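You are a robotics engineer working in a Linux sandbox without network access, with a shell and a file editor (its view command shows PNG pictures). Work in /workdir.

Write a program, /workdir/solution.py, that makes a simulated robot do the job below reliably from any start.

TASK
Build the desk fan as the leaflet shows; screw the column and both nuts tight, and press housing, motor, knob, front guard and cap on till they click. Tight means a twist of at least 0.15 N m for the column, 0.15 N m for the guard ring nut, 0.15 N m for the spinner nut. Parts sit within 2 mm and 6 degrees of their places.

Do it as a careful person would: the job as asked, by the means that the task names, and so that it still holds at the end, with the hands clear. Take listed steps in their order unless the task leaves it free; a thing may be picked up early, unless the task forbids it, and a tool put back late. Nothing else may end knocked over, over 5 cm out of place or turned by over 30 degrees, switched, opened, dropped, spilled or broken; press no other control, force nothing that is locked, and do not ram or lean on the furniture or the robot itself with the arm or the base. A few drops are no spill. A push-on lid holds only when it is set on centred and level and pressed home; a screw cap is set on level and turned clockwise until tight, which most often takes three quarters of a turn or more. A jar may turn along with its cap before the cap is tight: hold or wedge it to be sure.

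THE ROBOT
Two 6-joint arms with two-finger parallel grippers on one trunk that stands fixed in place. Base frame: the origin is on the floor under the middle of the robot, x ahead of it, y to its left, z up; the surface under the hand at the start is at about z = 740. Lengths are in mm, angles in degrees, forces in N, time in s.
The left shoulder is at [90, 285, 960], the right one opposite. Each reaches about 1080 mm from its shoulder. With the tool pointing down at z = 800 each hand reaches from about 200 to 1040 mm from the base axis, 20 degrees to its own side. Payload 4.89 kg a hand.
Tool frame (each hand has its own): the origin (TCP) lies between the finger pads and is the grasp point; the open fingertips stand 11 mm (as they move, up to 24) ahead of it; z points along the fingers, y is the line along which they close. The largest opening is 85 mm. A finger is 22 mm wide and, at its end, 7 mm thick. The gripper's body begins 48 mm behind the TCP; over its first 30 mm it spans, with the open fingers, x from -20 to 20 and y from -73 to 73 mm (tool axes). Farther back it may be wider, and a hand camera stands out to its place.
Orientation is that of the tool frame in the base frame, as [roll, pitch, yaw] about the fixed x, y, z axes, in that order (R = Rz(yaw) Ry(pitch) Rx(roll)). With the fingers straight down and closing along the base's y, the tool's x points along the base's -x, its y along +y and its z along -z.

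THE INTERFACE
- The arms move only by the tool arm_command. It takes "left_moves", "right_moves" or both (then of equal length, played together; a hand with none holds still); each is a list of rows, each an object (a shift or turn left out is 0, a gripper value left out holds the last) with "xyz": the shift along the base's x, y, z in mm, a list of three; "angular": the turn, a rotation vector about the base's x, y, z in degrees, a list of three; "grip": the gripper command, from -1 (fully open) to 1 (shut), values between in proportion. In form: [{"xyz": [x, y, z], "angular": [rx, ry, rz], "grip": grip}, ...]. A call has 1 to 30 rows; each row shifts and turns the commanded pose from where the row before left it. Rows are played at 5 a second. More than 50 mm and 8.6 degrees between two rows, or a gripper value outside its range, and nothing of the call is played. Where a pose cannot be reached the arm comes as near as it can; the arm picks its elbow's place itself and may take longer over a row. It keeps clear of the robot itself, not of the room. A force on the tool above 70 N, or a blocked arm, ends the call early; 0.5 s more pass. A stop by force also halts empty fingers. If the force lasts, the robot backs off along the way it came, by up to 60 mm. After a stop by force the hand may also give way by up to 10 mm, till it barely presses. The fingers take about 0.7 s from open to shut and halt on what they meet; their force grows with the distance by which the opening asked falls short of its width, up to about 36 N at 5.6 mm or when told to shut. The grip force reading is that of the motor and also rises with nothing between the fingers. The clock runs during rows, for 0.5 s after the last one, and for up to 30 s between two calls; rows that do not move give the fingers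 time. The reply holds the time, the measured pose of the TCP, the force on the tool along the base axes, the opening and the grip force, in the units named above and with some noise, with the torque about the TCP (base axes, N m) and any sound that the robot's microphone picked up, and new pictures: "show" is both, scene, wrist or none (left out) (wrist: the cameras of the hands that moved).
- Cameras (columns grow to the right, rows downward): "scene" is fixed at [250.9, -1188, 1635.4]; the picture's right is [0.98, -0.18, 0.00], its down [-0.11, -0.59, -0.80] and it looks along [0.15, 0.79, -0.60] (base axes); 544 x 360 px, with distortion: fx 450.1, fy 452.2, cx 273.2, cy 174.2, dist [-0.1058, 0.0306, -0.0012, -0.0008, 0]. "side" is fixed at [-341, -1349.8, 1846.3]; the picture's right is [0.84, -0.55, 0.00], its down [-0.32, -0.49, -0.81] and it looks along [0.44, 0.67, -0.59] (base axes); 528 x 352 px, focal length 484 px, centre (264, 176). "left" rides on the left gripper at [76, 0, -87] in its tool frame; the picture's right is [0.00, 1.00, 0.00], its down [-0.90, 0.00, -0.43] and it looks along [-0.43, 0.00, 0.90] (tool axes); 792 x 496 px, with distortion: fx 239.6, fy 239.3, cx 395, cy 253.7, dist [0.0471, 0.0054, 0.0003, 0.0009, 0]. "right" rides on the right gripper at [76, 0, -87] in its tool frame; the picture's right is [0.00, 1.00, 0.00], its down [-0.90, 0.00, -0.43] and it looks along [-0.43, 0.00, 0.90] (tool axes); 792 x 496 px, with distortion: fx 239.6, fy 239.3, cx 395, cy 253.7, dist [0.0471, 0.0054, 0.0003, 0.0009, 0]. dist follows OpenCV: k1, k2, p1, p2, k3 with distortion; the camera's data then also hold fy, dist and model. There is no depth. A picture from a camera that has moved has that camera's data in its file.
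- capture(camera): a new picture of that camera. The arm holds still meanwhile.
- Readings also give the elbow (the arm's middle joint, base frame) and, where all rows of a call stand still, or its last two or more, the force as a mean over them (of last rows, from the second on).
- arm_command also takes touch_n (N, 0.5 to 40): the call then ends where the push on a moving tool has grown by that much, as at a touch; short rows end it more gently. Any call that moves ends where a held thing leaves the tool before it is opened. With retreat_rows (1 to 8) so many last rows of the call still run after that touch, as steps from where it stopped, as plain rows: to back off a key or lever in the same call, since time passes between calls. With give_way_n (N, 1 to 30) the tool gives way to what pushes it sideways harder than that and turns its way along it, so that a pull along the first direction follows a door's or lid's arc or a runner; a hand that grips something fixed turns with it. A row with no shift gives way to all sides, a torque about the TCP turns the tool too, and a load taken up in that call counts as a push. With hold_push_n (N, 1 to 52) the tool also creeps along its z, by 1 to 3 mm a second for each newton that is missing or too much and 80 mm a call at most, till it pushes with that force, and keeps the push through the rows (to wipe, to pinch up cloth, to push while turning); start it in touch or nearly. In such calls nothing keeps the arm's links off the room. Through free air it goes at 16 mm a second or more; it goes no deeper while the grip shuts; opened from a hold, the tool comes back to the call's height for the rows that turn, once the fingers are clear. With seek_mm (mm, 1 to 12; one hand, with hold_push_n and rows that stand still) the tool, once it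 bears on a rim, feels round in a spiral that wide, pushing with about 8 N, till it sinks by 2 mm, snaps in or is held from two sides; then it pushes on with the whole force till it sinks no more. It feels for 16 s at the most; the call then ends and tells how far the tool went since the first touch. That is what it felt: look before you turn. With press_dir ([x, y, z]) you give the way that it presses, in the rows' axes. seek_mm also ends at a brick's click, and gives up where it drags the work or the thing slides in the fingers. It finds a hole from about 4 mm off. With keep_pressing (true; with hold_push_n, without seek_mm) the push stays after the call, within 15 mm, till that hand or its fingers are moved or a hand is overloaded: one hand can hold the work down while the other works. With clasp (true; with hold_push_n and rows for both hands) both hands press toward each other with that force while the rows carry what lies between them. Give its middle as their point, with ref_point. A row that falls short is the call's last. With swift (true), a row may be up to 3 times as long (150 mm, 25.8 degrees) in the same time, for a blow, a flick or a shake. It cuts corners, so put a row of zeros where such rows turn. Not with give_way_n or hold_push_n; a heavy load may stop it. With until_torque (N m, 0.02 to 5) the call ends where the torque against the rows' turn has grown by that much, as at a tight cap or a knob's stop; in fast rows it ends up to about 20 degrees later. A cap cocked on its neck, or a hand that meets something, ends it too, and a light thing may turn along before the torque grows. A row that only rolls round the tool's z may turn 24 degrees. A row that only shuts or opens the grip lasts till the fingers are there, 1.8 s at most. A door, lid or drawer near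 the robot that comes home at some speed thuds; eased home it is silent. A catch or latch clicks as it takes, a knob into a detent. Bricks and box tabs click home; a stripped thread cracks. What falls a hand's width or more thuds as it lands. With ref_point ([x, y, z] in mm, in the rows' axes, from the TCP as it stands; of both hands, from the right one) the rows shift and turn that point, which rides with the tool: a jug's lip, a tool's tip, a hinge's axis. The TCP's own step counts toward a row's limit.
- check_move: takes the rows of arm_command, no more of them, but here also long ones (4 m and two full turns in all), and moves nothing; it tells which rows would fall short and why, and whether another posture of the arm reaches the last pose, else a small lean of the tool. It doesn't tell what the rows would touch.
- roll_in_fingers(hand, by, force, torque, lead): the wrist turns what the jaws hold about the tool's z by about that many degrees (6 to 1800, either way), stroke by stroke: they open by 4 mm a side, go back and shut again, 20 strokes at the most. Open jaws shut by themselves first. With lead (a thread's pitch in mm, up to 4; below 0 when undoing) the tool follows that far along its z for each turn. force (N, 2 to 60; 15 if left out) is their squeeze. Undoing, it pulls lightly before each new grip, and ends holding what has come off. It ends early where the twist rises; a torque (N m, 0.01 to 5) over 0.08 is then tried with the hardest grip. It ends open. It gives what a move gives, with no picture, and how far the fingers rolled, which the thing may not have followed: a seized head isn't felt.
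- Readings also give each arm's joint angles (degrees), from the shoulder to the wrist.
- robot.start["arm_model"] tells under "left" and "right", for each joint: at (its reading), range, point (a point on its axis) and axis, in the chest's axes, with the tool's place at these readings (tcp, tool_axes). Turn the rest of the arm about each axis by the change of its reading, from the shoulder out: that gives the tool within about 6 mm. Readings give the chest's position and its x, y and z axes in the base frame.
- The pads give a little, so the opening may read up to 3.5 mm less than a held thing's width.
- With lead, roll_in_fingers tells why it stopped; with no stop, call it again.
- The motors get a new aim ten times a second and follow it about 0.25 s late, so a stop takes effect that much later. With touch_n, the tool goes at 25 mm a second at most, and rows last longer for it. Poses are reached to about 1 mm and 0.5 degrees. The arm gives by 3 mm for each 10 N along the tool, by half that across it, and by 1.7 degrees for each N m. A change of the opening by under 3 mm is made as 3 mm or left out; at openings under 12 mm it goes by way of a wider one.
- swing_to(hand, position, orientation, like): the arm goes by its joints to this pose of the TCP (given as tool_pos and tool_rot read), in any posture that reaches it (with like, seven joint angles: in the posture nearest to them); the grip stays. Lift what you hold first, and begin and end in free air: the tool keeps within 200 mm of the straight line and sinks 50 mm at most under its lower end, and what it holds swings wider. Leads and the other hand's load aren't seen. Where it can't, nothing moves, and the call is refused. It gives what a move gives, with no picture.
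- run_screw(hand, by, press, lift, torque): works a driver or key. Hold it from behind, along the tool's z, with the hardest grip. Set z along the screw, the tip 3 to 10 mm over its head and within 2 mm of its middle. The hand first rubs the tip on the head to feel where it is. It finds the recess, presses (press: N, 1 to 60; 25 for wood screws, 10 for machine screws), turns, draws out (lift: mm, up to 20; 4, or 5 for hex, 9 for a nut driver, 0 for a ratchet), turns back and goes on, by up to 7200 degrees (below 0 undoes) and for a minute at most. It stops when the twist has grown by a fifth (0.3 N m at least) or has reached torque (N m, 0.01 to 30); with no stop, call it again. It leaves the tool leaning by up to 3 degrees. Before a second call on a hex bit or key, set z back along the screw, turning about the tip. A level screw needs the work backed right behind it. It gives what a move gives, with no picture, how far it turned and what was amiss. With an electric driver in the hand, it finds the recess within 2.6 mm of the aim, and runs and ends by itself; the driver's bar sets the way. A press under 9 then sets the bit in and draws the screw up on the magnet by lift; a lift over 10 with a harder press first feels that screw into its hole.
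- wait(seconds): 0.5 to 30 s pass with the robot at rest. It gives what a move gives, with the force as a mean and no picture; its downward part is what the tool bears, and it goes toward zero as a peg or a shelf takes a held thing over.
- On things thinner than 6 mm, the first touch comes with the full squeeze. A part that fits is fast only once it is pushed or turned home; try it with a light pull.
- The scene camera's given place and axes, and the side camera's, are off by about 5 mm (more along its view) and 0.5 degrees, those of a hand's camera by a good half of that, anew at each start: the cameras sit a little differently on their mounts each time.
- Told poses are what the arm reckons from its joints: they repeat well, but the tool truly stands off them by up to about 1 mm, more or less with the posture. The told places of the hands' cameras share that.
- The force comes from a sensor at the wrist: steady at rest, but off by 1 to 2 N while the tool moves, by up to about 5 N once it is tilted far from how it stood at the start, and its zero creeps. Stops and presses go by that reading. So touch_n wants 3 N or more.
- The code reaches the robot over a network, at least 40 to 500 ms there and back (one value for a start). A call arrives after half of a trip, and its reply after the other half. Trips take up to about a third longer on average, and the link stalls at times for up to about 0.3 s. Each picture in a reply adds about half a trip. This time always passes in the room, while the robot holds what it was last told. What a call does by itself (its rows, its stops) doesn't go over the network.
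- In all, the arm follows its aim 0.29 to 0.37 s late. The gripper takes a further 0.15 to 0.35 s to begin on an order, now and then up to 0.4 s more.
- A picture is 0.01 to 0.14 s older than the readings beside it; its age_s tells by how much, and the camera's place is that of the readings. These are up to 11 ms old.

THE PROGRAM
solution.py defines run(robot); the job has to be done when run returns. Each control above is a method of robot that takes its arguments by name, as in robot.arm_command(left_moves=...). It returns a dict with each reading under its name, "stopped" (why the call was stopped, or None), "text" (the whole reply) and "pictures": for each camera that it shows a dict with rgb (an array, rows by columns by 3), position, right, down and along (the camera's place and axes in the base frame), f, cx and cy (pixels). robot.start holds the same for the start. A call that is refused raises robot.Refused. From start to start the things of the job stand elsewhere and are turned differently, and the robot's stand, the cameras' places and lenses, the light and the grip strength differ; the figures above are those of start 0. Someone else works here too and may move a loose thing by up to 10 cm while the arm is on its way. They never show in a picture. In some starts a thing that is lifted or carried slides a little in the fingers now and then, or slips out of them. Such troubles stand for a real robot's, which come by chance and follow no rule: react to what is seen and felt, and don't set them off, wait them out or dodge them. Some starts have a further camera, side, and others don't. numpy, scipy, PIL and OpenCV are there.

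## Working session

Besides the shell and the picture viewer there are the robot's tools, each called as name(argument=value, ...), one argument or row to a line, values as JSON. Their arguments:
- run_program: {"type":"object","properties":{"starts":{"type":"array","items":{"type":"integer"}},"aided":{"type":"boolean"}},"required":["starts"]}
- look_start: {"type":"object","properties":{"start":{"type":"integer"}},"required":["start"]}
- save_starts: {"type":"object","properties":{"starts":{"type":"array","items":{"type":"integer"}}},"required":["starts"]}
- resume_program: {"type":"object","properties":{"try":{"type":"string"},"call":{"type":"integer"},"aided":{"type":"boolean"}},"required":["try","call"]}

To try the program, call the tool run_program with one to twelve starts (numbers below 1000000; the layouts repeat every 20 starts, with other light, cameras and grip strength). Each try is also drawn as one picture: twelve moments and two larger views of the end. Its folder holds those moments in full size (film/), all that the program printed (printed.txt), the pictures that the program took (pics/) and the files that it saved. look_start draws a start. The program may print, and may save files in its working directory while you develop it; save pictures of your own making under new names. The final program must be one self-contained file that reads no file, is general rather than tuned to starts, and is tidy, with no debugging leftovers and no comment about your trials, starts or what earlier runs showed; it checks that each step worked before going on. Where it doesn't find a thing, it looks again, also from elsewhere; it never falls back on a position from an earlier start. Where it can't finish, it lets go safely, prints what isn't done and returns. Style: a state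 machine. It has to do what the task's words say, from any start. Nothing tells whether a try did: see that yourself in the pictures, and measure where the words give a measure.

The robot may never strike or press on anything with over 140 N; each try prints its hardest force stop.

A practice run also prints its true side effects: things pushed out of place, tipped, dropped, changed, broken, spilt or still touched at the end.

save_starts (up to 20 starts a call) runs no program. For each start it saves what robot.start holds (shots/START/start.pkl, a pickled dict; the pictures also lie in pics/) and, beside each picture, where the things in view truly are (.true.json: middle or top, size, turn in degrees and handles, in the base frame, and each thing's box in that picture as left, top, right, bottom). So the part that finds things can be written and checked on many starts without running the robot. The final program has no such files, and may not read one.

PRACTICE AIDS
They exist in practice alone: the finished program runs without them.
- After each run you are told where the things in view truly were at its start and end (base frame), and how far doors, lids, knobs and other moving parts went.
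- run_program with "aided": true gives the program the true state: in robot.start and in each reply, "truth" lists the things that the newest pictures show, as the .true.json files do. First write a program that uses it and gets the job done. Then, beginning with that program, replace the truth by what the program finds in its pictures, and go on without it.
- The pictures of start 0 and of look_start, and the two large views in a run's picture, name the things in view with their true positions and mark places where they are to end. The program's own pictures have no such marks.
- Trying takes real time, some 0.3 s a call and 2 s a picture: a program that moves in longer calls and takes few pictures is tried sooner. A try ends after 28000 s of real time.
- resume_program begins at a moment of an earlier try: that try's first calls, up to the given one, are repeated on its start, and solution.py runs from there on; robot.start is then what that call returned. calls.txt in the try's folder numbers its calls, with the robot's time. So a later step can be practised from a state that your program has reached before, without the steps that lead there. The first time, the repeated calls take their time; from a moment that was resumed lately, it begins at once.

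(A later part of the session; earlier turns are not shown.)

```bash
cd /workdir; cat src/c_whereabouts.py src/d_arm.py
```

```text
# ---------------------------------------------------------------- a part that lies anyhow

CUBE_TURNS = Rotation.create_group("O").as_matrix()
FLIP = turn([0, 180, 0])


def spread_ways(count):
    """Unit vectors, evenly over the sphere."""
    z, angle = 1 - (2 * np.arange(count) + 1) / count, np.arange(count) * np.pi * (3 - 5 ** 0.5)
    return np.c_[np.sqrt(1 - z * z) * np.cos(angle), np.sqrt(1 - z * z) * np.sin(angle), z]


def drawn(weights, count):
    """So many indices, spread by their weights, in an order of which each start is spread too."""
    sums = np.cumsum(weights, dtype=float)
    return np.searchsorted(sums, (np.arange(count) * (5 ** 0.5 - 1) / 2 + 0.3) % 1 * sums[-1])


@lru_cache(maxsize=2)
class Looks:
    """For each way from which a part may be seen: points on its edges, within it and beside it."""

    WAYS = spread_ways(220)
    COUNT = 160

    def __init__(self, kind):
        solid = [block for block in kind.blocks if block.solid]
        lines = joined([block.lines() for block in solid] + list(kind.holes))
        normals = unit(lines.points * (1, 1, 0)) * (lines.roles == WALL)[:, None]
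        within = np.vstack([block.grown(-2.5).lines().points for block in solid
                            if block.high - block.low > 6 and block.a + block.radius > 5])
        beside = np.vstack([block.grown(4.5).lines().points for block in solid])
        if not kind.tumbles:
            within, beside = kind.filled.points, kind.empty.points
        steps = np.geomspace(1.5, 2 * kind.reach + kind.height, 24)[:, None, None]
        rows = []
        for way in self.WAYS:
            shown = np.linalg.norm(np.cross(lines.tangents, way), axis=1) * (np.abs(normals @ unit(way * (1, 1, 0))) < 0.13)
            shown[shown > 0] *= kind.distance(lines.points[shown > 0] + steps * way, True).min(0) > -0.5
            free = kind.distance(beside + np.vstack([steps, -steps]) * way, not kind.tumbles).min(0) > 2
            edges = drawn(shown, self.COUNT)
            rows.append((lines.points[edges], lines.tangents[edges], within[drawn(np.ones(len(within)), self.COUNT)],
                         beside[drawn(free + 1e-6, self.COUNT)], shown.sum()))
        self.edges, self.tangents, self.within, self.beside, self.amount = (np.float32(column) for column in zip(*rows))
        self.amount /= self.amount.mean()


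class Sight:
    """A view, turned toward a spot and freed of distortion, with the depth of what is known to be there."""

    FOCUS, HALF = 240.0, 210
    BLURS = (3.0, 1.7, 0.7)

    def __init__(self, view, spot, kind, things):
        self.kind, eye = kind, view.camera().at
        along = unit(spot - eye)
        right = unit(np.cross(view.camera().axes[:, 1], along))
        self.camera = Pose(eye, np.c_[right, np.cross(along, right), along])
        steps = (np.arange(2 * self.HALF) - self.HALF) / self.FOCUS
        rays = np.dstack([*np.meshgrid(steps, steps), np.ones((len(steps),) * 2)]) @ self.camera.axes.T
        pixels = view.project(eye + 200 * rays)
        tones, shows = view.tones(pixels), cv2.erode(view.shows(pixels).astype(np.uint8), np.ones((5, 5), np.uint8))
        depths = cv2.resize(self.depths(rays[1::3, 1::3], things), shows.shape, interpolation=cv2.INTER_NEAREST)
        depths = cv2.dilate(depths, np.ones((3, 3), np.uint8)) * shows
        colour, edges = colour_of(tones, kind.colour).astype(np.float32), np.dstack(edges_of(tones)) * shows[..., None]
        self.maps = [np.dstack([cv2.GaussianBlur(edges, (0, 0), blur) * np.hypot(1, blur / 1.1),
                                cv2.GaussianBlur(colour, (0, 0), blur), depths]).astype(np.float32) for blur in self.BLURS]
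        self.hints = cv2.GaussianBlur(np.linalg.norm(edges, axis=-1) * colour, (0, 0), 0.7 * kind.reach)

    def depths(self, rays, things):
        """How far each ray goes till it meets the table or one of the things."""
        eye, stretch = self.camera.at, np.linalg.norm(rays, axis=-1)
        depths = (eye[2] - TABLE) / np.maximum(-rays[..., 2], 0.05)
        for thing in things:
            near = np.linalg.norm(np.cross(rays, thing.centre - eye), axis=-1) / stretch < thing.kind.girth
            depth = max(length(thing.centre - eye) - thing.kind.girth, 20) / stretch[near]
            for _ in range(30):
                gap = thing.kind.distance(thing.pose.local(eye + depth[:, None] * rays[near]), True)
                depth = np.minimum(depth + gap / stretch[near], 2000)
            depths[near] = np.minimum(depths[near], np.where(gap < 1.5, depth, np.inf))
        return depths.astype(np.float32)

    def sample(self, source, local):
        pixels = (local[..., :2] * (self.FOCUS / np.maximum(local[..., 2:], 1)) + self.HALF).astype(np.float32)
        return cv2.remap(source, pixels, None, cv2.INTER_LINEAR)

    def evidence(self, poses, level, count):
        """For each pose: the edge, the colour within and the colour beside, each as a sum and what it could be."""
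        looks, maps = Looks(self.kind), self.maps[level]
        poses = Pose(np.float32(self.camera.local(poses.at)), np.float32(self.camera.axes.T @ poses.axes))
        ways = np.argmax(-(poses.place_each(self.kind.centre[None]) @ poses.axes)[:, 0] @ looks.WAYS.T, axis=1)
        local = poses.place_each(looks.edges[ways, :count])
        tangents = looks.tangents[ways, :count] @ poses.axes.swapaxes(1, 2)
        x, y = np.moveaxis(tangents[..., :2] - local[..., :2] * (tangents[..., 2:] / local[..., 2:]), -1, 0)
        cos, sin, _, depth = np.moveaxis(self.sample(maps, local), -1, 0)
        seen = (local[..., 2] < depth + 3) * looks.amount[ways, None]
        edge = np.clip(((y * y - x * x) * cos - 2 * x * y * sin) / (x * x + y * y + 1e-6), -0.15, 0.7)
        sums = [(edge * seen).mean(1), seen.mean(1)]
        for points, slack in ((looks.within, 0), (looks.beside, 20)):
            local = poses.place_each(points[ways, :count // 2])
            _, _, colour, depth = np.moveaxis(self.sample(maps, local), -1, 0)
            seen = local[..., 2] < depth + slack
            sums += [(colour * seen).mean(1), seen.mean(1)]
        return np.array(sums)


def turned_about(poses, pivot, turns):
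    """The poses, each turned about a point of its own."""
    axes = turns @ poses.axes
    return Pose(poses.at + (poses.axes - axes) @ pivot, axes)


class Finder:
    """Searches views of a spot for a part in any pose: on the table, on other things or in its seat."""

    RANGE = 115.0
    SURE, POSSIBLE = 0.68, 0.33     # scores; a part in plain sight has about 1

    def __init__(self, views, kind, spot, room, things):
        self.kind, self.spot, self.dice = kind, spot, np.random.default_rng(0)
        self.things = [thing for thing in things
                       if length((thing.centre - spot)[:2]) < 2 * self.RANGE and thing.kind is not STRANGER]
        self.relief = Relief(room, self.things)
        self.sights = [Sight(view, spot, kind, self.things) for view in views]

    def likeness(self, poses, level, count):
        """How well the views show the part at each of the poses."""
        sums = np.hstack([np.mean([sight.evidence(poses[first:first + 8000], level, count) for sight in self.sights], 0)
                          for first in range(0, len(poses.at), 8000)])
        within, beside = sums[2::2] / (sums[3::2] + 0.02)
        colour = within * (1 - 0.5 * beside * (self.kind.colour != "grey"))
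        return np.maximum(sums[0], 0) / (sums[1] + 0.8) * colour / self.kind.clarity

    def guesses(self, count):
        """Poses in which the part may have come to rest."""
        kind, dice = self.kind, self.dice
        places = (self.spot + dice.uniform(-self.RANGE, self.RANGE, (30000, 3))) * (1, 1, 0)
        places[:, 2] = TABLE + 12 + (dice.random(len(places)) < 0.6) * (self.relief.under(places) - TABLE)
        hints = sum(sight.sample(sight.hints, sight.camera.local(places)[None])[0] for sight in self.sights)
        places = places[drawn(np.minimum(hints, np.percentile(hints, 99)) ** 2 + 1e-9, count)]
        tilts = dice.normal(0, 50 if kind.tumbles else 16, (count, 3)) * (1, 1, 0) * (dice.random((count, 1)) < 0.55)
        spins = dice.uniform(0, 360, (count, 1)) * UP
        axes = (Rotation.from_rotvec(tilts, degrees=True) * Rotation.from_rotvec(spins, degrees=True)).as_matrix()
        axes = np.float32(axes @ dice.choice(CUBE_TURNS if kind.tumbles else [np.eye(3), np.eye(3), FLIP], count))
        poses = Pose(np.float32((places - axes @ kind.centre) * (1, 1, 0)), axes)
        hull = poses.place_each(np.float32(kind.hull[drawn(np.ones(len(kind.hull)), 48)]))
        ground = np.where(places[:, 2:] > TABLE + 12, self.relief.under(hull), TABLE)
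        return poses.shifted((ground - hull[..., 2]).max(1)[:, None] * UP)

    def refined(self, poses, level, count, steps, tries, free=(1, 1, 1, 1, 1, 1), pivot=None):
        """The poses, each moved by chance steps to where the part shows best, and their scores.

        free tells which shifts and turns are tried; the turns are about its centre or a pivot of its own.
        """
        kind, scores, rows = self.kind, self.likeness(poses, level, count), np.arange(len(poses.at))
        for step in steps:
            shape = (2, len(rows) * tries)
            shifts, turns = step * self.dice.normal(size=(*shape, 3)) * (self.dice.random((*shape, 1)) < 0.7)
            turns = Rotation.from_rotvec(turns * free[3:] * 1.5 / kind.girth).as_matrix()
            tried = turned_about(poses[rows.repeat(tries)], kind.centre if pivot is None else pivot, turns)
            tried = tried.shifted(shifts * free[:3])
            sunk = TABLE - 1 - tried.at[:, 2] - (tried.axes[:, 2] @ kind.hull.T).min(1)
            tried = tried.shifted(np.maximum(sunk, 0)[:, None] * UP)
            results = self.likeness(tried, level, count)
            best = rows * tries + results.reshape(-1, tries).argmax(1)
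            better = results[best] > scores
            poses.at[better], poses.axes[better] = tried.at[best[better]], tried.axes[best[better]]
            scores = np.maximum(scores, results[best])
        flesh = poses.place_each(Looks(kind).within[0, :40])
        for thing in self.things:
            scores *= (1 - (thing.kind.distance(thing.pose.local(flesh), True) < 0).mean(1)) ** 3
        return poses, scores

    def distinct(self, poses, scores, count):
        """So many of the best poses, all different and not all in one place."""
        order = np.argsort(-scores)[:8000]
        ends = poses[order].place_each(self.kind.centre + 15 * np.array([(0, 0, 0), UP, (0, bool(self.kind.period), 0)]))
        chosen, scores = [], scores[order] + 1e-6
        while scores.any() and len(chosen) < count:
            best = np.argmax(scores)
            gaps = np.linalg.norm(ends - ends[best], axis=-1)
            scores = scores * (gaps.max(1) > 5) * 0.3 ** ((gaps[:, 0] < 35) / count)
            chosen.append(order[best])
        return poses[chosen]

    def find(self, seats=()):
        """The part where it shows best, or None."""
        kind, poses = self.kind, self.guesses(90000)
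        poses = self.distinct(poses, self.likeness(poses, 0, 24), 400)
        poses = self.distinct(*self.refined(poses, 0, 32, (3, 3, 2, 2), 12), 80)
        poses = self.distinct(*self.refined(poses, 1, 64, (2, 2, 1.5, 1, 1), 16), 10)
        body = (kind.blocks[0].low + kind.blocks[0].high) / 2 * UP
        rolls = CUBE_TURNS if kind.tumbles else [FLIP, *map(turn_z, range(0, 360, 8))]
        twins = [turned_about(pose, body, pose.axes @ roll @ pose.axes.T) for pose in poses[:3] for roll in rolls]
        poses = self.distinct(*self.refined(row_of([*poses, *twins, *seats]), 1, 64, (1.5, 1, 1), 12), 14)
        poses, scores = self.refined(poses, 2, 160, (1, 1, 0.7, 0.7, 0.7, 0.5, 0.5, 0.3, 0.3), 30)
        thing = Thing(kind, poses[np.argmax(scores)], scores.max(), True)
        if kind.reversible and thing.tilt > 90:
            thing.pose = thing.pose @ Pose(2 * kind.centre, FLIP)
        if thing.tilt < 12 and thing.pose.at[2] < TABLE + 4:
            poses, scores = self.refined(row_of([upright(*thing.middle, thing.yaw)]), 2, 160, (1, 0.5, 0.3), 40,
                                         (1, 1, 0, 0, 0, 1))
            if scores[0] > 0.85 * thing.score:
                thing.pose = poses[0]
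        return thing if thing.score > self.POSSIBLE else None


def slide_between(before, after):
    """How far the held part has slid along the fingers, by how its edges have moved between two views."""
    kind, held, looks = before.load.kind, before.load.held, Looks(before.load.kind)
    edges = looks.edges[np.argmax(looks.WAYS @ unit(held.local(CAMERA_IN_TOOL) - kind.centre))]
    points = held.place(edges.repeat(16, 0) + np.random.default_rng(0).uniform(-1.5, 1.5, (16 * len(edges), 3)))
    slides = np.arange(-2, 10, 0.4)
    first, second = (view.sample(view.project(view.tool.place(points + moves[:, None, None] * UP)), view.edges_beside_fingers())
                     for view, moves in ((before, np.zeros(1)), (after, slides)))
    return slides[np.argmax((second * first * np.linalg.norm(first, axis=-1, keepdims=True)).sum((1, 2)))]


def twist_between(before, after):
    """How far the held cover has turned, by where its hole shows darkest against the lid in two views."""
    angles, found = np.arange(-20, 20, 0.25), []
    for view, slide in ((before, 0), (after, slide_between(before, after))):
        poses = row_of(view.tool @ view.load.held.raised(slide) @ upright(0, 0, 0, angle) for angle in angles)
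        lid, hole = (view.tones(view.project(poses.place_each(circle(radius, 20, y=-36, count=24).points))).mean((1, 2))
                     for radius in (5, 3.2))
        found.append(angles[np.argmax(lid - hole)])
    return found[1] - found[0]


# ---------------------------------------------------------------- the arms

class Setback(Exception):
    """Something did not go as it was meant to."""


@dataclass
class Load:
    """The part in a hand."""
    kind: Kind
    held: Pose              # in the tool's frame
    width: float


def hand_balls(gap):
    """Balls (x, y, z, radius in the tool's frame) that cover the gripper and its camera."""
    tip, inner = tip_ahead(gap), gap / 2
    balls = []
    for s in (-1, 1):
        balls += [(x, s * (inner + 3.5), tip - 3.5, 3.5) for x in (-8, 0, 8)]
        balls += [(x, s * (inner + 6.3), tip - back, 6.3) for x in (-5.5, 5.5) for back in (12, 22, 32)]
        balls += [(x, s * (inner + 15), tip - 50, 14) for x in (-5, 5)]
        balls += [(0, s * (30 + 0.27 * gap), -64, 22), (0, s * 20, -70, 24)]
        balls += [(82, s * 14, -100, 30)]
    balls += [(0, 0, z, 46) for z in (-105, -140, -175)] + [(48, 0, -125, 30)]
    return np.array(balls, float)


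def fingers_down(at, yaw, tilt=0.0):
    """A pose of the tool that points down, tilted about the line along which the fingers close."""
    return Pose(np.array(at, float), turn_z(yaw) @ FINGERS_DOWN @ turn([0, tilt, 0]))


def yaw_of(tool):
    return np.degrees(np.arctan2(-tool.axes[0, 1], tool.axes[1, 1]))


def backed_off(tool, distance):
    return tool.shifted(-distance * tool.axes[..., 2])


def hand_at(tools, gap, load=None):
    """For each pose of a row the balls that cover the hand and what it holds."""
    balls = hand_balls(gap)
    if load:
        balls = np.vstack([balls, np.c_[load.held.place(load.kind.hull), np.zeros(len(load.kind.hull))]])
    points = tools.place_each(balls[:, :3])
    return np.concatenate([points, np.broadcast_to(balls[:, 3:], points.shape[:-1] + (1,))], -1)


class Arm:
    """One arm: its readings, its kinematics, and its moves."""

    def __init__(self, robot, side):
        self.robot, self.side, self.eye = robot, side, Eye()
        self.load, self.clicked = None, False
        model = robot.start["arm_model"][side]
        chest = Pose(np.array(robot.start["chest position"], float), np.array(robot.start["chest axes"], float).T)
        self.used = [k for k, (low, high) in enumerate(model["range"]) if high > low]
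        self.zero, self.range, points, axes = (np.array(model[k], float)[self.used]
                                               for k in ("at", "range", "point", "axis"))
        self.points, self.axes = chest.place(points), axes @ chest.axes.T
        self.axes /= np.linalg.norm(self.axes, axis=1, keepdims=True)
        self.read(robot.start)
        self.home = self.pose
        self.outward = np.sign(self.points[0][1])
        self.park = fingers_down((430, 370 * self.outward, 1200), 0)
        self.parked = self.solve(self.park, spare=-1)

    def read(self, reply):
        self.pose = Pose(np.array(reply[self.side + "_tool_pos"], float),
                         Rotation.from_euler("xyz", reply[self.side + "_tool_rot"], degrees=True).as_matrix())
        self.joints = np.array(reply[self.side + "_joint angles"], float)[self.used]
        self.force = np.array(reply[self.side + "_force"], float)
        self.torque = np.array(reply[self.side + "_wrist_torque"], float)
        self.gap = float(reply[self.side + "_finger_gap"])

    # -- kinematics

    def chain(self, joints):
        """A point on each joint's axis, the axes, and the tool's pose."""
        at, axes, pivots, directions = np.zeros(3), np.eye(3), [], []
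        for point, axis, change in zip(self.points, self.axes, joints - self.zero):
            pivots.append(at + axes @ point)
            directions.append(axes @ axis)
            axes = axes @ turn(axis * change)
            at = pivots[-1] - axes @ point
        return np.array(pivots), np.array(directions), Pose(at, axes) @ self.home

    def solve(self, pose, near=None, spare=1.0):
        """Joint angles for a pose of the tool, or None; spare scales what is kept free of their ranges."""
        joints = (self.joints if near is None else near).copy()
        for _ in range(30):
            pivots, axes, tool = self.chain(joints)
            miss = np.r_[pose.at - tool.at, 200 * np.radians(rotation_vector(pose.axes @ tool.axes.T))]
            if length(miss) < 0.2:
                joints[5] = wrap(joints[5])
                inside = ((joints > self.range[:, 0] + spare * np.array([4, 4, 10, 4, 4, 8]))
                          & (joints < self.range[:, 1] - spare * np.array([6, 6, 6, 6, 6, 8])))
                return joints if inside.all() and length(pivots[4] - pivots[1]) > 160 + 15 * spare else None
            rates = np.c_[np.cross(axes, tool.at - pivots), 200 * axes]
            change = np.degrees(np.linalg.solve(rates @ rates.T + 25 * np.eye(6), rates @ miss))
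            joints += change * min(1, 25 / np.abs(change[:5]).max())
        return None

    def postures(self, poses, near=None, spare=1.0):
        """Joint angles for poses that follow each other, or None."""
        found = []
        for pose in poses:
            joints = self.solve(pose, found[-1] if found else near, spare)
            if joints is None or (found and abs(joints[5] - found[-1][5]) > 180):
                return None
            found.append(joints)
        return found

    def link_balls(self, joints):
        """Balls (x, y, z, radius) that cover the arm up to the wrist, and the tool's pose."""
        pivots, axes, tool = self.chain(joints)
        elbow = pivots[2] + axes[1] * ((pivots[1] - pivots[2]) @ axes[1])
        wrist = pivots[4] + axes[4] * ((pivots[5] - pivots[4]) @ axes[4])
        links = [(pivots[1], elbow, 7, 65), (pivots[2], pivots[3], 8, 60), (pivots[4], wrist, 3, 62)]
        return np.vstack([np.c_[np.linspace(a, b, count), np.full(count, radius)]
                          for a, b, count, radius in links]), tool

    def all_balls(self, joints):
        """The same with the hand's body."""
        links, tool = self.link_balls(joints)
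        hand = hand_at(tool, FULL_GAP)
        return np.vstack([links, hand[hand[:, 3] > 20]])

    # -- moves

    def send(self, rows, **options):
        """Plays rows. Gives the last reply; a stop that the options do not ask for is a setback."""
        for first in range(0, len(rows), 30):
            last = first + 30 >= len(rows)
            extras = {key: value for key, value in options.items() if last or key != "show"}
            reply = self.robot.arm_command(**{self.side + "_moves": rows[first:first + 30]}, **extras)
            self.read(reply)
            self.clicked |= "snap" in reply["text"]
            if reply["stopped"]:
                break
        stopped = reply["stopped"] or ""
        if self.load and ("left the tool" in stopped or self.gap < max(self.load.width - 5, 1)):
            name, self.load = self.load.kind.name, None
            raise Setback(f"the {name} slipped out of the fingers")
        if stopped and ("blocked" in stopped or not options.keys() & {"touch_n", "until_torque", "seek_mm"}):
            raise Setback(stopped)
        return reply

    def rows_through(self, poses, step, swing):
        """Rows that lead straight from pose to pose, by at most step and swing each."""
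        rows = []
        for start, end in zip([self.pose, *poses], poses):
            shift, spin = end.at - start.at, rotation_vector(end.axes @ start.axes.T)
            count = int(np.ceil(max(length(shift) / step, length(spin) / swing) - 1e-4))
            rows += [{"xyz": (shift / count).tolist(), "angular": (spin / count).tolist()} for _ in range(count)]
        return rows or [{}]

    def follow(self, poses, step=45.0, **options):
        return self.send(self.rows_through(poses, step, 8.4), **options)

    def can_follow(self, poses):
        """Whether the robot lets the arm pass; that is in doubt only near its body."""
        if min(pose.at[0] for pose in poses) > 380:
            return True
        rows = self.rows_through(poses[::-1][::len(poses) // 25 + 1][::-1], 1000, 180)
        return "robot's body" not in self.robot.check_move(**{self.side + "_moves": rows})["text"]

    def feel(self, poses, step, force):
        """Moves through the poses till the tool meets something; gives whether it did."""
        return bool(self.follow(poses, step, touch_n=force)["stopped"])

    def settle(self, pose, within=0.35):
        """Takes out what a move has left between the tool and the pose."""
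        for _ in range(4):
            miss = pose.at - self.pose.at
            spin = rotation_vector(pose.axes @ self.pose.axes.T)
            if length(miss[:2]) < within and abs(miss[2]) < 3 * within and length(spin) < within:
                return
            if length(miss) > 25 or length(spin) > 6:
                break
            self.send([{"xyz": miss.tolist(), "angular": spin.tolist()}, {}])
        if length(pose.at - self.pose.at) > 2 + within:
            raise Setback("the arm does not get to its place")

    def open(self, gap):
        self.load = None
        self.send([{"grip": float(np.clip(1 - 2 * gap / FULL_GAP, -1, 1))}])

    def shut_on(self, load):
        self.send([{"grip": 1.0}])
        if not load.width - 4 < self.gap < load.width + 3:
            self.open(max(self.gap, load.width) + 8)
            raise Setback(f"the fingers did not close on the {load.kind.name}")
        self.load = load

    def unload(self):
        """Rises till the tool no longer presses."""
        for _ in range(5):
            if self.force[2] < 2:
                return
            self.send([{"xyz": [0, 0, self.force[2] / 3.2]}, {}, {}])

    def look(self):
        picture = self.send([{}], show="wrist")["pictures"][self.side]
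        return View(self.eye, picture, self.pose, self.gap, self.load and replace(self.load))
```

```bash
cd /workdir; cat src/e_plan.py
```

```text
# ---------------------------------------------------------------- planning

def fitting_grips(kind):
    """The tool's poses on a part, in the part's frame, by which it can be fitted."""
    grip = kind.grip
    centred = not any(grip.tips[:2])
    spins = range(0, 360, 15 if centred or not kind.period else int(kind.period))
    if kind is COVER:
        spins = (*range(15, 166, 15), 255, 270, 285)    # the camera sees its hole
    return row_of([upright(0, 0, 0, spin) @ fingers_down(grip.tips, 0) @ upright(0, 0, -tip_ahead(grip.width), flip)
                   for spin in spins for flip in ((0,) if centred else (0, 180))])


def pinches(kind, up):
    """The part's width, the way of closing and the points between the pads, for each way to pinch it."""
    level = unit(np.cross(UP, up + (1e-6, 0, 0)) * 1e6)
    for block in kind.blocks:
        half = np.array([block.a, block.b, (block.high - block.low) / 2])
        core = np.linspace(block.low, block.high, 9)[:, None] * UP
        if block.a:
            for way in np.eye(3):
                face = np.array(list(product((-1, -0.5, 0, 0.5, 1), repeat=3))) * half * (1 - way)
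                yield 2 * half @ way, way, np.unique(face, axis=0) + core[4]
        elif block.solid and half[2] > 4 and 5 < block.radius < 30:
            for angle in range(0, 180, 15):
                yield 2 * block.radius, turn_z(angle) @ level, core
        elif kind is REAR_GUARD and block.solid and half[2] > 4:
            for angle in range(0, 360, 15):
                way = turn_z(angle) @ level
                yield kind.grip.width, way, core + way * kind.grip.tips[1] - UP


def pinching(width, way, contact, approach):
    """Poses of the tool for a pinch from one side, and how deep the part then sits in the pads."""
    axes = np.c_[np.cross(way, approach), way, approach]
    offsets = np.array(list(product((0, -4, 4, -8, 8, -14, 14), (0,), (12, 8, 5, 2, -1, -4))), float)
    tips = contact.mean(0) + offsets @ axes.T
    x, _, z = np.moveaxis((contact - tips[:, None]) @ axes, -1, 0)
    bite = np.minimum(np.minimum(11 - np.abs(x), -z), 32 + z).max(1)
    return Pose(tips - tip_ahead(width) * approach, np.broadcast_to(axes, (len(tips), 3, 3))), bite


@dataclass
class Grasp:
    cost: float
    load: Load
    gap: float              # the opening on the way to the part
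    pick: Pose              # of the tool
    up: np.ndarray = None   # the part's own way that is to point up when it is set aside


@dataclass
class Plan:
    """How an arm takes a part, and how it puts it into the fan or onto another place of the table."""
    arm: Arm
    thing: Thing
    load: Load
    gap: float
    pick: Pose
    put: Pose               # of the tool
    aside: Thing = None     # the part at that other place
    in_seat: bool = False   # whether it has only to go on from where it is


class Bench:
    """What is known to be where, and the ways of the arms between it all."""

    def __init__(self, arms):
        self.arms, self.room, self.fan, self.loose = arms, None, None, []
        self.suspects = []      # a lost part wherever it may be on the fan
        self.shunned = []       # poses of the tool at which a grasp has failed

    def things(self, without=()):
        known = [self.fan, *self.loose, *self.suspects, *(self.room.strangers if self.room else [])]
        return [thing for thing in known if thing is not None and thing not in without]

    # -- clearance

    def clearance(self, balls, without=(), table=True):
        """For each set of balls its least distance from the table, the room and the things."""
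        points, radii = balls[..., :3], balls[..., 3]
        least = points[..., 2] - TABLE if table else np.full(radii.shape, 100.0)
        if self.room:
            least = np.minimum(least, self.room.distance(points) - 8)
        for thing in self.things(without):
            near = np.linalg.norm(points - thing.centre, axis=-1) < radii + thing.kind.girth + 30
            if near.any():
                least[near] = np.minimum(least[near], thing.distance(points[near]))
        return (least - radii).min(-1)

    def hand_clearance(self, tools, gap, load=None, without=()):
        return self.clearance(hand_at(row_of(tools), gap, load), without).min()

    def links_are_clear(self, arm, postures, margin):
        return self.clearance(np.vstack([arm.link_balls(joints)[0] for joints in postures])) > margin

    def arms_are_apart(self, arm, postures, parked=False):
        """Whether the arm keeps clear of the other one where that is now, or else where it parks."""
        other = next(other for other in self.arms if other is not arm)
        theirs = other.all_balls(other.parked if parked else other.joints)
        mine = np.vstack([arm.all_balls(joints) for joints in postures])
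        gaps = np.linalg.norm(mine[:, None, :3] - theirs[:, :3], axis=-1) - mine[:, 3:] - theirs[:, 3]
        return gaps.min() > (25 if parked else 10)

    def can_reach(self, arm, tools):
        postures = arm.postures(tools)
        return bool(postures) and self.links_are_clear(arm, postures, 6) and self.arms_are_apart(arm, postures, True)

    # -- ways

    def way_out(self, tool, gap, load=None, without=()):
        """The tool's pose, or one straight back from it or from the fan, above which all is free; or None."""
        if self.fan is None:
            return tool
        least = min(self.hand_clearance([tool], gap, load, without) - 1, 2)
        away = unit((tool.at - self.fan.middle) * (1, 1, 0)) + 0.15 * UP
        for distance, way in product((0, 30, 60, 100, 150), (-tool.axes[:, 2], away)):
            out = tool.shifted(distance * way)
            tools = [tool.shifted(part * way) for part in range(0, distance, 10)]
            if self.hand_clearance(tools + [out.raised(rise) for rise in range(0, 260, 12)], gap, load, without) > least:
                return out
        return None

    def crossings(self, arm, start, end):
        """Ways from above one pose to above another, the best first.

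        A load goes as low as is free and, where it can, between the things; an empty hand goes over them all.
        """
        first, last = (arm.solve(pose, spare=-1) for pose in (start, end))
        if first is None or last is None:
            return
        shares = np.linspace(0, 1, 61)
        axes = np.array([arm.chain(first + share * (last - first))[2].axes for share in shares])
        axes[[0, -1]] = start.axes, end.axes
        balls = hand_at(Pose(np.zeros((len(shares), 3)), axes), arm.gap, arm.load)
        under = -(balls[..., 2] - balls[..., 3]).min(-1)
        span = (end.at - start.at) * (1, 1, 0)
        side = np.cross(UP, unit(span + (1e-3, 0, 0)))
        bends = [(0.5, 0), *product((0.1, 0.3, 0.5, 0.7, 0.9), (-200, -150, -110, -70, -35, 35, 70, 110, 150, 200))]
        paths, spans = [], []
        for along, aside in bends:
            corners = np.array([start.at, start.at + along * (end.at - start.at) + aside * side, end.at])
            stations = np.r_[0, np.cumsum(np.linalg.norm(np.diff(corners[:, :2], axis=0), axis=1) + 1e-3)]
            paths.append(np.transpose([np.interp(shares * stations[-1], stations, values) for values in corners.T]))
            spans.append(stations[-1])
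        paths, spans = np.array(paths), np.array(spans)
        heights = np.maximum(TABLE + under + (12 if arm.load else 85),
                             Relief(self.room, self.things()).headroom(paths[..., :2], balls, 12))
        heights[:, [0, -1]] = np.maximum(heights[:, [0, -1]], (start.at[2], end.at[2]) if arm.load else 0)
        heights = np.minimum(np.maximum.accumulate(heights, 1), np.maximum.accumulate(heights[:, ::-1], 1)[:, ::-1])
        costs = spans + heights.max(1)
        if arm.load:
            fall = np.minimum(heights - under - TABLE, 90) + 200 * ~self.room.holds(paths, 25)
            costs += spans * fall.mean(1) / 15
        order, pace = np.argsort(costs), 30 if arm.load else 42
        swing = max(np.abs(last - first)[5], length(rotation_vector(end.axes @ start.axes.T)))
        for rise, step, k in [*product((0, 50, 110, 180), (pace, 12), order[:3]), *product((0, 110, 220), (12,), order[3::2])]:
            stops = np.linspace(0, len(shares) - 1, int(max(spans[k] / step, swing / 8)) + 2)
            stops = np.unique(stops.round().astype(int))
            level = np.maximum(heights[k], min(heights[k, 0], heights[k, -1]) + rise)
            level = maximum_filter1d(level, 2 * np.diff(stops).max() + 1)
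            if not arm.load and step == pace:
                level = np.maximum(level, paths[k, :, 2])
            yield [Pose(np.r_[paths[k, stop, :2], level[stop]], axes[stop]) for stop in stops]

    def route(self, arm, goal, into=()):
        """Poses that lead to the goal, or None; the last two come down on it, and may lead in between things."""
        start = self.way_out(arm.pose, arm.gap, arm.load) or arm.pose
        end = self.way_out(goal, arm.gap, arm.load, into) or goal
        for crossing in self.crossings(arm, start, end):
            postures = arm.postures([*crossing, end, goal], arm.joints, 0.2)
            if (postures and abs(postures[0][5] - arm.joints[5]) < 180 and self.links_are_clear(arm, postures, -4)
                    and self.hand_clearance(crossing, arm.gap, arm.load) > -4 and self.arms_are_apart(arm, postures)
                    and arm.can_follow([start, *crossing, end, goal])):
                return [start, *crossing, end, goal]
        return None

    def free_turn(self, arm, way):
        """How far the wrist can turn about the upright tool: anticlockwise for way 1, else clockwise."""
        step = 10 * way * np.sign(arm.chain(arm.joints)[1][5] @ UP)
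        for count in range(1, 36):
            if (abs(arm.joints[5] + count * step) > arm.range[5, 1] - 8
                    or self.hand_clearance([arm.pose.spun(10 * way * count)], arm.gap + 10, None, [self.fan]) < 5):
                break
        return 10 * (count - 1)

    def outlooks(self, arm, spot, yaw, distance, slant=0.0, spread=180):
        """Poses from which the arm's camera sees the spot.

        At best the tool points down at this yaw, and the camera looks so far aslant toward the fingers.
        """
        sight = turn([0, -slant, 0]) @ UP
        yaws = yaw + np.array(sorted(range(-spread, spread + 1, 20), key=abs))
        for tilt, more in ((0, 0), (0, 35), (0, 80), (20, 20), (40, 30), (0, 150), (40, 110)):
            for angle, sign in product(yaws, (1, -1) if tilt else (1,)):
                axes = fingers_down(spot, angle, sign * tilt).axes
                pose = Pose(spot - axes @ (CAMERA_IN_TOOL + (distance + more) * sight), axes)
                if (axes[2] @ sight < -0.6 and self.hand_clearance([pose], arm.gap, arm.load) > 14
                        and self.can_reach(arm, [pose, pose.raised(20)]) and self.way_out(pose, arm.gap, arm.load)):
                    yield pose

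    # -- grasps

    def openings(self, thing, on_part, width):
        """For poses of the tool on a thing: the opening to go there with, and a cost that is endless where none is free."""
        picks = thing.pose @ on_part
        gaps, costs = np.zeros(len(picks.at)), np.full(len(picks.at), np.inf)
        shut = hand_at(picks, width)
        open_yet = (self.clearance(shut, [thing], False) > 1) & ((shut[..., 2] - shut[..., 3]).min(-1) > TABLE + 1.4)
        for extra in (16, 9):
            gap, chosen = min(width + extra, FULL_GAP), np.flatnonzero(open_yet)
            balls = np.concatenate([hand_at(backed_off(picks[chosen], back), gap) for back in (0, 12, 25, 45)], 1)
            free = self.clearance(balls, [thing], False)
            good = (free > 2) & ((thing.distance(balls[..., :3]) - balls[..., 3]).min(-1) > 1)
            gaps[chosen[good]], open_yet[chosen[good]] = gap, False
            costs[chosen[good]] = 2 * (16 - extra) + 3 * np.maximum(10 - free[good], 0)
        return gaps, costs

    def fitting_grasps(self, thing):
        on_part, width = fitting_grips(thing.kind), thing.kind.grip.width
        gaps, costs = self.openings(thing, on_part, width)
        return [Grasp(costs[k], Load(thing.kind, on_part[k].inverse(), width), gaps[k], thing.pose @ on_part[k])
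                for k in np.flatnonzero(gaps)]

    def tidying_grasps(self, thing):
        """Grasps on a thing that lies anyhow, by which it can be set down as nearly upright as may be."""
        kind, up, found = thing.kind, thing.pose.axes[2], []
        for width, way, contact in pinches(kind, up):
            if abs(way @ up) > 0.5:
                continue
            across = np.cross(way, UP) if abs(way[2]) < 0.5 else np.array([1.0, 0, 0])
            stances = [np.cross(across, way), across, -across, np.cross(way, across)] if kind.tumbles else [UP]
            for lean, facing in product((0, -14, 14, -27, 27, -38, 38, -45, 45, -52, 52), (1, -1)):
                approach = turn(lean * way) @ unit(way * (way @ up) - up)
                on_part, bite = pinching(width, facing * way, contact, approach)
                shut = hand_at(on_part, width)
                bite[(kind.distance(shut[..., :3]) - shut[..., 3]).min(-1) < -1.2] = 0
                ends = {}
                for number, then_up in enumerate(stances):
                    height = (shut[..., :3] @ then_up - shut[..., 3]).min(-1) - (kind.hull @ then_up).min()
                    tilt = angle_between(-approach, then_up)
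                    if tilt < 56 and (then_up[2] > -0.5 or kind is not MOTOR):
                        ends[number] = np.where((height > 1.4) & (bite > 3), 200 * (1 - then_up[2]) + tilt ** 2 / 100, np.inf)
                if not ends:
                    continue
                gaps, costs = self.openings(thing, on_part, width)
                costs += (angle_between(-approach, up) ** 2 / 100 + 60 * abs(way @ up) + 6 * np.maximum(8 - bite, 0)
                          + 0.5 * np.linalg.norm(on_part.at + (tip_ahead(width) - 7) * approach - contact.mean(0), axis=1))
                for number, then in ends.items():
                    k = np.argmin(costs + then)
                    if np.isfinite(costs[k] + then[k]):
                        found.append(Grasp(costs[k] + then[k], Load(kind, on_part[k].inverse(), width), gaps[k],
                                           thing.pose @ on_part[k], stances[number]))
        return found

    def reachable(self, grasps, thing, arms):
        """The grasps that one of the arms can make, each with its arm, the best first."""
        def cost(option):
            arm, grasp = option
            swing, *likeness = (length(rotation_vector(grasp.pick.axes @ pose.axes.T)) for pose in [arm.pose, *self.shunned])
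            return grasp.cost + swing / 30 + 40 * arms.index(arm) + sum(3 * max(40 - angle, 0) for angle in likeness)

        arms = [arm for arm in arms if length((thing.middle - arm.points[0])[:2]) < 1150]
        for arm, grasp in sorted(product(arms, grasps), key=cost):
            out = self.way_out(grasp.pick, grasp.load.width, grasp.load, [thing])
            if out and self.can_reach(arm, [backed_off(grasp.pick, 45), grasp.pick, out.raised(60)]):
                yield arm, grasp

    def seat_for(self, arm, load, step, near):
        """The tool's pose that puts the load into its seat, turned as little as need be from near."""
        seat = self.fan.pose @ step.seat(step.home)
        puts = [seat.spun(spin) @ load.held.inverse() for spin in range(0, 360, 360 if step.kind.period else 15)]
        wrist = arm.solve(near)

        def cost(put):
            cramped = max(3 - self.hand_clearance([put], load.width + 6), 0)
            joints = arm.solve(put)
            return np.inf if joints is None else 400 * round(cramped) + (0 if wrist is None else abs(joints - wrist)[5])

        for put in sorted(puts, key=cost):
            tools = [put.raised(8), put.raised(step.entry - step.home + 30)]
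            if self.hand_clearance(tools, load.width + 10, None, [self.fan]) > 4 and self.can_reach(arm, tools):
                return put
        return None

    def spot_for(self, arm, load, up, near, without=()):
        """The load, this way up, on a free and handy place of the table near a pose of the tool; or None."""
        rest = load.kind.resting(up)
        spots = np.array(list(product(np.arange(40, 460, 20) + self.room.front, np.arange(-480, 481, 20), [TABLE + 10])))
        free = np.min([self.room.distance(spots) - 50, spots[:, 0] - self.room.front - 10,
                       np.linalg.norm((spots - self.fan.middle)[:, :2], axis=1) - self.fan.kind.reach - 0.3 * self.fan.kind.height]
                      + [np.linalg.norm(spots[:, None, :2] - thing.hull()[:, :2], axis=-1).min(1)
                         for thing in self.things(without)], axis=0)
        free -= np.linalg.norm(rest.place(load.kind.hull)[:, :2], axis=1).max()
        reach = np.linalg.norm((spots - arm.points[0])[:, :2], axis=1)
        cost = np.linalg.norm(spots - near.at, axis=1) - 8 * np.minimum(free, 45)
        usable = np.flatnonzero((free > 14) & (reach > 380) & (reach < 760))
        handy = (k for k in usable[np.argsort(cost[usable])]
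                 if self.can_reach(arm, [fingers_down(spots[k] + (0, y, 20), 0) for y in (-30, 30)]))
        wrist = arm.solve(near, spare=-1)
        for k in islice(handy, 0, 45, 3):
            options = []
            for yaw in range(0, 360, 20):
                pose = upright(*spots[k, :2], TABLE, yaw) @ rest
                put = pose @ load.held.inverse()
                tools = [put.raised(8), backed_off(put, 50), put.raised(50)]
                top = np.degrees(np.arctan2(*pose.axes[1::-1, 2]))
                righting = [fingers_down(put.at, top + flip, tilt) for flip, tilt in ((0, 45), (180, -45))]
                if (self.hand_clearance(tools, load.width + 14, None, without) > 6 and self.can_reach(arm, tools)
                        and (abs(up[2]) > 0.5 or any(self.can_reach(arm, [tool, backed_off(tool, 50)]) for tool in righting))):
                    options.append((0 if wrist is None else np.abs(arm.solve(tools[0]) - wrist).max(), yaw, pose))
            if options:
                return Thing(load.kind, min(options)[2])
        return None

    def plans(self, thing, step, arms):
        """Ways to get the part into the fan, or else to a place or a stance from which that works."""
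        if thing.stands:
            for arm, grasp in self.reachable(self.fitting_grasps(thing), thing, arms):
                put = self.seat_for(arm, grasp.load, step, grasp.pick)
                if put:
                    yield Plan(arm, thing, grasp.load, grasp.gap, grasp.pick, put)
        for arm, grasp in islice(self.reachable(self.tidying_grasps(thing), thing, arms), 8):
            aside = self.spot_for(arm, grasp.load, grasp.up, grasp.pick, [thing])
            if aside:
                yield Plan(arm, thing, grasp.load, grasp.gap, grasp.pick, aside.pose @ grasp.load.held.inverse(), aside)

    def plans_in_seat(self, thing, rise, arms):
        """Ways to take hold of a part that sits in its seat but is not home."""
        for arm, grasp in self.reachable(self.fitting_grasps(thing), thing, arms):
            yield Plan(arm, thing, grasp.load, grasp.gap, grasp.pick, grasp.pick.raised(-rise), in_seat=True)
```

```bash
cd /workdir; sed -n 1,280p src/f_job.py
```

```text
# ---------------------------------------------------------------- the job

class Job:
    """The state machine. Each state is a method that returns the next one."""

    SETBACKS_A_STEP = 9
    SURVEY = [(440, 340), (580, 340), (720, 340), (720, 110), (580, 110), (440, 110)]
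    SURVEY_HEIGHT = 1040.0

    def __init__(self, robot):
        self.robot = robot
        self.arms = [Arm(robot, side) for side in SIDES]
        self.bench = Bench(self.arms)
        self.calibrated = False
        self.fan_seen_by = None     # the arm that has measured the fan's place
        self.fan_is_lost = False
        self.plan = None
        self.gripped = None         # the view of the part when the fingers had closed on it
        self.begin_step(0)

    def begin_step(self, done):
        self.done = done            # steps of the leaflet
        self.setbacks = self.moves_aside = 0
        self.bench.shunned = []
        self.fixed = False          # whether the part has clicked or is tight
        self.phantoms = []          # things taken for the part that were not there to grasp
        self.look_for([])

    def look_for(self, leads):
        """Begins a hunt for the step's part at these places."""
        self.leads, self.searched, self.likeliest, self.plan = leads, False, None, None
        return self.study

    @property
    def step(self):
        return STEPS[self.done]

    @property
    def seat(self):
        return self.bench.fan.pose @ self.step.seat(self.step.home)

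    def run(self):
        state = self.set_up
        while state:
            try:
                state = state()
            except (Setback, self.robot.Refused) as setback:
                print(f"{state.__name__}: {setback}")
                self.setbacks += 1
                state = self.recover if self.setbacks <= self.SETBACKS_A_STEP else self.finish

    # -- helpers

    def arms_for(self, place):
        return sorted(self.arms, key=lambda arm: abs(arm.points[0][1] - place[1]))

    def travel(self, arm, goals, into=()):
        """Goes to the first goal that has a free way; feelingly where that leads down in between things."""
        route = next(filter(None, (self.bench.route(arm, goal, into) for goal in islice(goals, 0, 24, 2))), None)
        if route is None:
            raise Setback(f"the {arm.side} hand has no free way")
        goal = route[-1]
        feelingly = bool(into) and length(route[-3].at - goal.at) > 8
        arm.follow(route[:-2] if feelingly else route)
        if feelingly and arm.feel(route[-2:], 5, 5):
            raise Setback("something is in the way")
        if length(goal.at - arm.pose.at) > 3 or length(rotation_vector(goal.axes @ arm.pose.axes.T)) > 2:
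            arm.settle(goal, 1.0)

    def park(self, arm):
        if length(arm.park.at - arm.pose.at) > 10:
            self.travel(arm, [arm.park])

    def make_room_for(self, arm):
        for other in self.arms:
            if other is not arm:
                self.park(other)

    def survey(self):
        """Pictures of the whole table from above, by both hands."""
        views = []
        for arm in self.arms:
            self.make_room_for(arm)
            arm.open(FULL_GAP)
            for x, y in self.SURVEY:
                place = fingers_down((x, arm.outward * y, self.SURVEY_HEIGHT), 0)
                if self.bench.hand_clearance([place], FULL_GAP) > 10:
                    self.travel(arm, [place])
                    views.append(arm.look())
        return views

    def take_stock(self, views):
        """Finds the fan and the loose parts."""
        bench, kinds = self.bench, [step.kind for step in STEPS[self.done:]]
        chart = bench.room.chart(views)
        if self.calibrated:
            fan, = find_parts(chart, bench.room, [bench.fan.kind], near=bench.fan.middle)
            if fan and self.fan_is_lost:
                bench.fan = fan
            loose = find_parts(chart, bench.room, kinds, [bench.fan])
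        else:
            bench.fan, *loose = find_parts(chart, bench.room, [fan_after(0)] + kinds)
        bench.loose, self.fan_seen_by, self.fan_is_lost = [thing for thing in loose if thing], None, False
        if bench.fan is None:
            raise Setback("the fan's base is not to be seen")

    def sweep(self, views, kind):
        """Searches the views of the whole table for a part in any pose; gives the finds, the best first."""
        bench, found = self.bench, []
        for x, y in product(np.arange(90, 600, 200), np.arange(100, Room.WIDTH, 205)):
            spot = np.array([bench.room.front + x, bench.room.left - y, TABLE + 15])
            nearest = sorted(views, key=lambda view: length(view.camera().at - spot))[:4]
            found.append(self.find_part(nearest, kind, spot))
        return sorted(filter(None, found), key=lambda thing: -thing.score)

    def find_faint_parts(self, views):
        """Searches the views more closely for the parts that the stock shows only faintly."""
        for faint in [thing for thing in self.bench.loose if thing.score < 0.15]:
            self.bench.loose.remove(faint)
            found = next((thing for thing in self.sweep(views, faint.kind) if thing.score > 0.55), faint)
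            self.bench.loose.append(replace(found, studied=False))

    def look_down(self, arm, thing, yaw, distance=145.0):
        heights = thing.kind.outline.points[:, 2]
        spot = thing.middle + max(heights.mean(), np.percentile(heights, 80)) * UP
        self.travel(arm, self.bench.outlooks(arm, spot, yaw, distance))
        return arm.look()

    def look_round(self, spot):
        """Views of a spot from all round."""
        views, distance, (first, second) = [], 195 + 0.6 * self.step.kind.reach, self.arms_for(spot)
        at_work = first.pose.at[2] > 1150 > second.pose.at[2] and abs(spot[1]) < 150
        for arm in (second, first) if at_work else (first, second):
            arm.open(FULL_GAP)
            bearing = np.degrees(np.arctan2(*(spot - arm.points[0])[1::-1]))
            self.make_room_for(arm)
            for yaw in np.linspace(-140, 140, 5)[::1 if wrap(yaw_of(arm.pose) - bearing) < 0 else -1]:
                for pose in islice(self.bench.outlooks(arm, spot, bearing + yaw, distance, 27, 40), 0, 12, 3):
                    if self.bench.route(arm, pose):
                        self.travel(arm, [pose])
                        views.append(arm.look())
                        break
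            if len(views) > 2:
                break
        return views

    def find_part(self, views, kind, spot):
        """A part of this kind as the views show it near the spot, or None."""
        bench, step, seats = self.bench, self.step, []
        if kind is step.kind and length((self.seat.at - spot)[:2]) < Finder.RANGE:
            seats = [self.seat.raised(rise) for rise in np.linspace(0, step.entry - step.home, 8)]
        return Finder(views, kind, spot, bench.room, bench.things(bench.suspects) + self.phantoms).find(seats)

    def examine(self, arm, thing, yaw):
        """The upright thing as the hand's camera sees it from straight above, and that view."""
        misses = 0
        for _ in range(4):
            view = self.look_down(arm, thing, yaw + 100 * misses)
            found = locate(view, thing)
            if found and length(found.middle - thing.middle) < 6:
                return found, view
            thing, misses = found or thing, misses + (found is None)
            if misses == 2:
                break
        raise Setback(f"the {thing.kind.name} is not where it was")

    def examine_fan(self, arm, yaw):
        """Measures the fan's place; looks from higher up where it has been moved."""
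        bench = self.bench
        try:
            return self.examine(arm, bench.fan, yaw)[0]
        except Setback:
            self.fan_is_lost = True
            found = locate(self.look_down(arm, bench.fan, yaw, 250), bench.fan, 115)
            if found is None:
                raise
        bench.fan = found
        found, self.fan_is_lost = self.examine(arm, found, yaw)[0], False
        return found

    def rise_in_seat(self, thing):
        """How far above its home a part sits in its seat; None if it is elsewhere or askew."""
        offset = thing.centre - self.seat.place(thing.kind.centre)
        twist = wrap(thing.yaw - Thing(thing.kind, self.seat).yaw, thing.kind.period or 1e-3)
        inside = length(offset[:2]) < 3 and offset[2] < self.step.entry - self.step.home
        return offset[2] if inside and thing.tilt < 9 and abs(twist) < 12 else None

    def first_plan(self, thing, arms):
        return next(self.bench.plans(thing, self.step, arms), None)

    def height_of_load(self):
        return (self.plan.arm.pose @ self.plan.load.held).at[2] - TABLE

    def is_fast(self, arm):
        """Whether the held part stays in the fan under a light pull."""
        arm.unload()
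        pull = -arm.send([{"xyz": [0, 0, 2.2]}, {}, {}, {}])[arm.side + "_force"][2]
        arm.send([{"xyz": [0, 0, -2.2 + max(pull, 0) / 3.2]}])
        return pull > 3

    def set_down(self, arm, aside):
        """Puts the held part on the table, to be studied there."""
        put = aside.pose @ arm.load.held.inverse()
        self.travel(arm, [put.raised(12)])
        arm.feel([put.raised(-6)], 2.5, 4)
        if arm.pose.at[2] > put.at[2] + 11:
            self.bench.room.strangers.append(Thing(STRANGER, upright(*aside.middle)))
            raise Setback("the place on the table is not free")
        arm.unload()
        arm.open(arm.load.width + 14)
        arm.follow([backed_off(arm.pose, 50)], 20)
        return self.look_for([aside.centre])

    # -- states

    def set_up(self):
        """Learns the room, each camera's mount, and where the parts are."""
        self.bench = Bench(self.arms)
        for arm in self.arms:
            arm.follow([arm.pose.raised(max(self.SURVEY_HEIGHT + 20 - arm.pose.at[2], 0))])
        views = self.survey()
        room = self.bench.room = Room.seen_in(views)
        table = np.array(list(product(np.arange(30, 400, 12) + room.front, range(-450, 450, 12), [TABLE])))
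        for arm in self.arms:
            arm.eye.learn_grey([view for view in views if view.eye is arm.eye], table)
        self.take_stock(views)
        for arm in self.arms[::-1]:
            self.calibrate(arm)
        self.take_stock(views)
        self.find_faint_parts(views)
        self.calibrated = True
        return self.choose

    def calibrate(self, arm):
        """Corrects the camera's mount from views of the base at several turns of the wrist."""
        self.make_room_for(arm)
        fan, views, starts = self.bench.fan, [], []
        bearing = np.degrees(np.arctan2(*(fan.middle - arm.points[0])[1::-1]))
        for yaw, distance in zip(range(-150, 151, 60), (150, 230) * 3):
            view = self.look_down(arm, fan, bearing + yaw, distance)
            found = locate(view, fan, 20)
            if found:
                views.append(view)
                starts.append(found.pose)
        if len(views) < 4:
            raise Setback("the fan's base is not where it was")
        if fit_outline(views, fan.kind.outline, starts[0], (6, 4, 2, 1.5), eye=arm.eye, starts=starts).support < 0.5:
            arm.eye.mount = np.zeros(6)
            raise Setback("the views of the fan's base do not agree")

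    def search(self):
        """Looks the whole table over again."""
        bench, kind, views = self.bench, self.step.kind, self.survey()
        self.take_stock(views)
        supposed = [thing for thing in bench.loose if thing.kind is kind]
        if len(supposed) == [step.kind for step in STEPS[self.done:]].count(kind):
            bench.loose.remove(supposed[0])
        self.find_faint_parts(views)
        found = list(filter(None, [self.likeliest, *self.sweep(views, kind)[:4]]))
        self.leads, self.searched, self.likeliest = [], True, None
        for spot in [thing.centre for thing in found] + [self.seat.at + 15 * UP]:
            if all(length(spot - lead) > 40 for lead in self.leads):
                self.leads.append(spot)
        return self.study

    def study(self):
        """Looks from all round at a place where the part may be, to learn how it lies."""
        kind = self.step.kind
        if self.leads and not self.fan_is_lost:
            spot = self.leads.pop(0)
            thing = self.find_part(self.look_round(spot), kind, spot)
            if thing and length(thing.centre - spot) > 60:
                thing = self.find_part(self.look_round(thing.centre), kind, thing.centre)
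            if thing and self.rise_in_seat(thing) is not None:
                thing.score += 0.2
            self.likeliest = max(filter(None, (thing, self.likeliest)), key=lambda thing: thing.score, default=None)
            if thing is None or thing.score < Finder.SURE:
                return self.study
        elif not self.searched:
            return self.search
```

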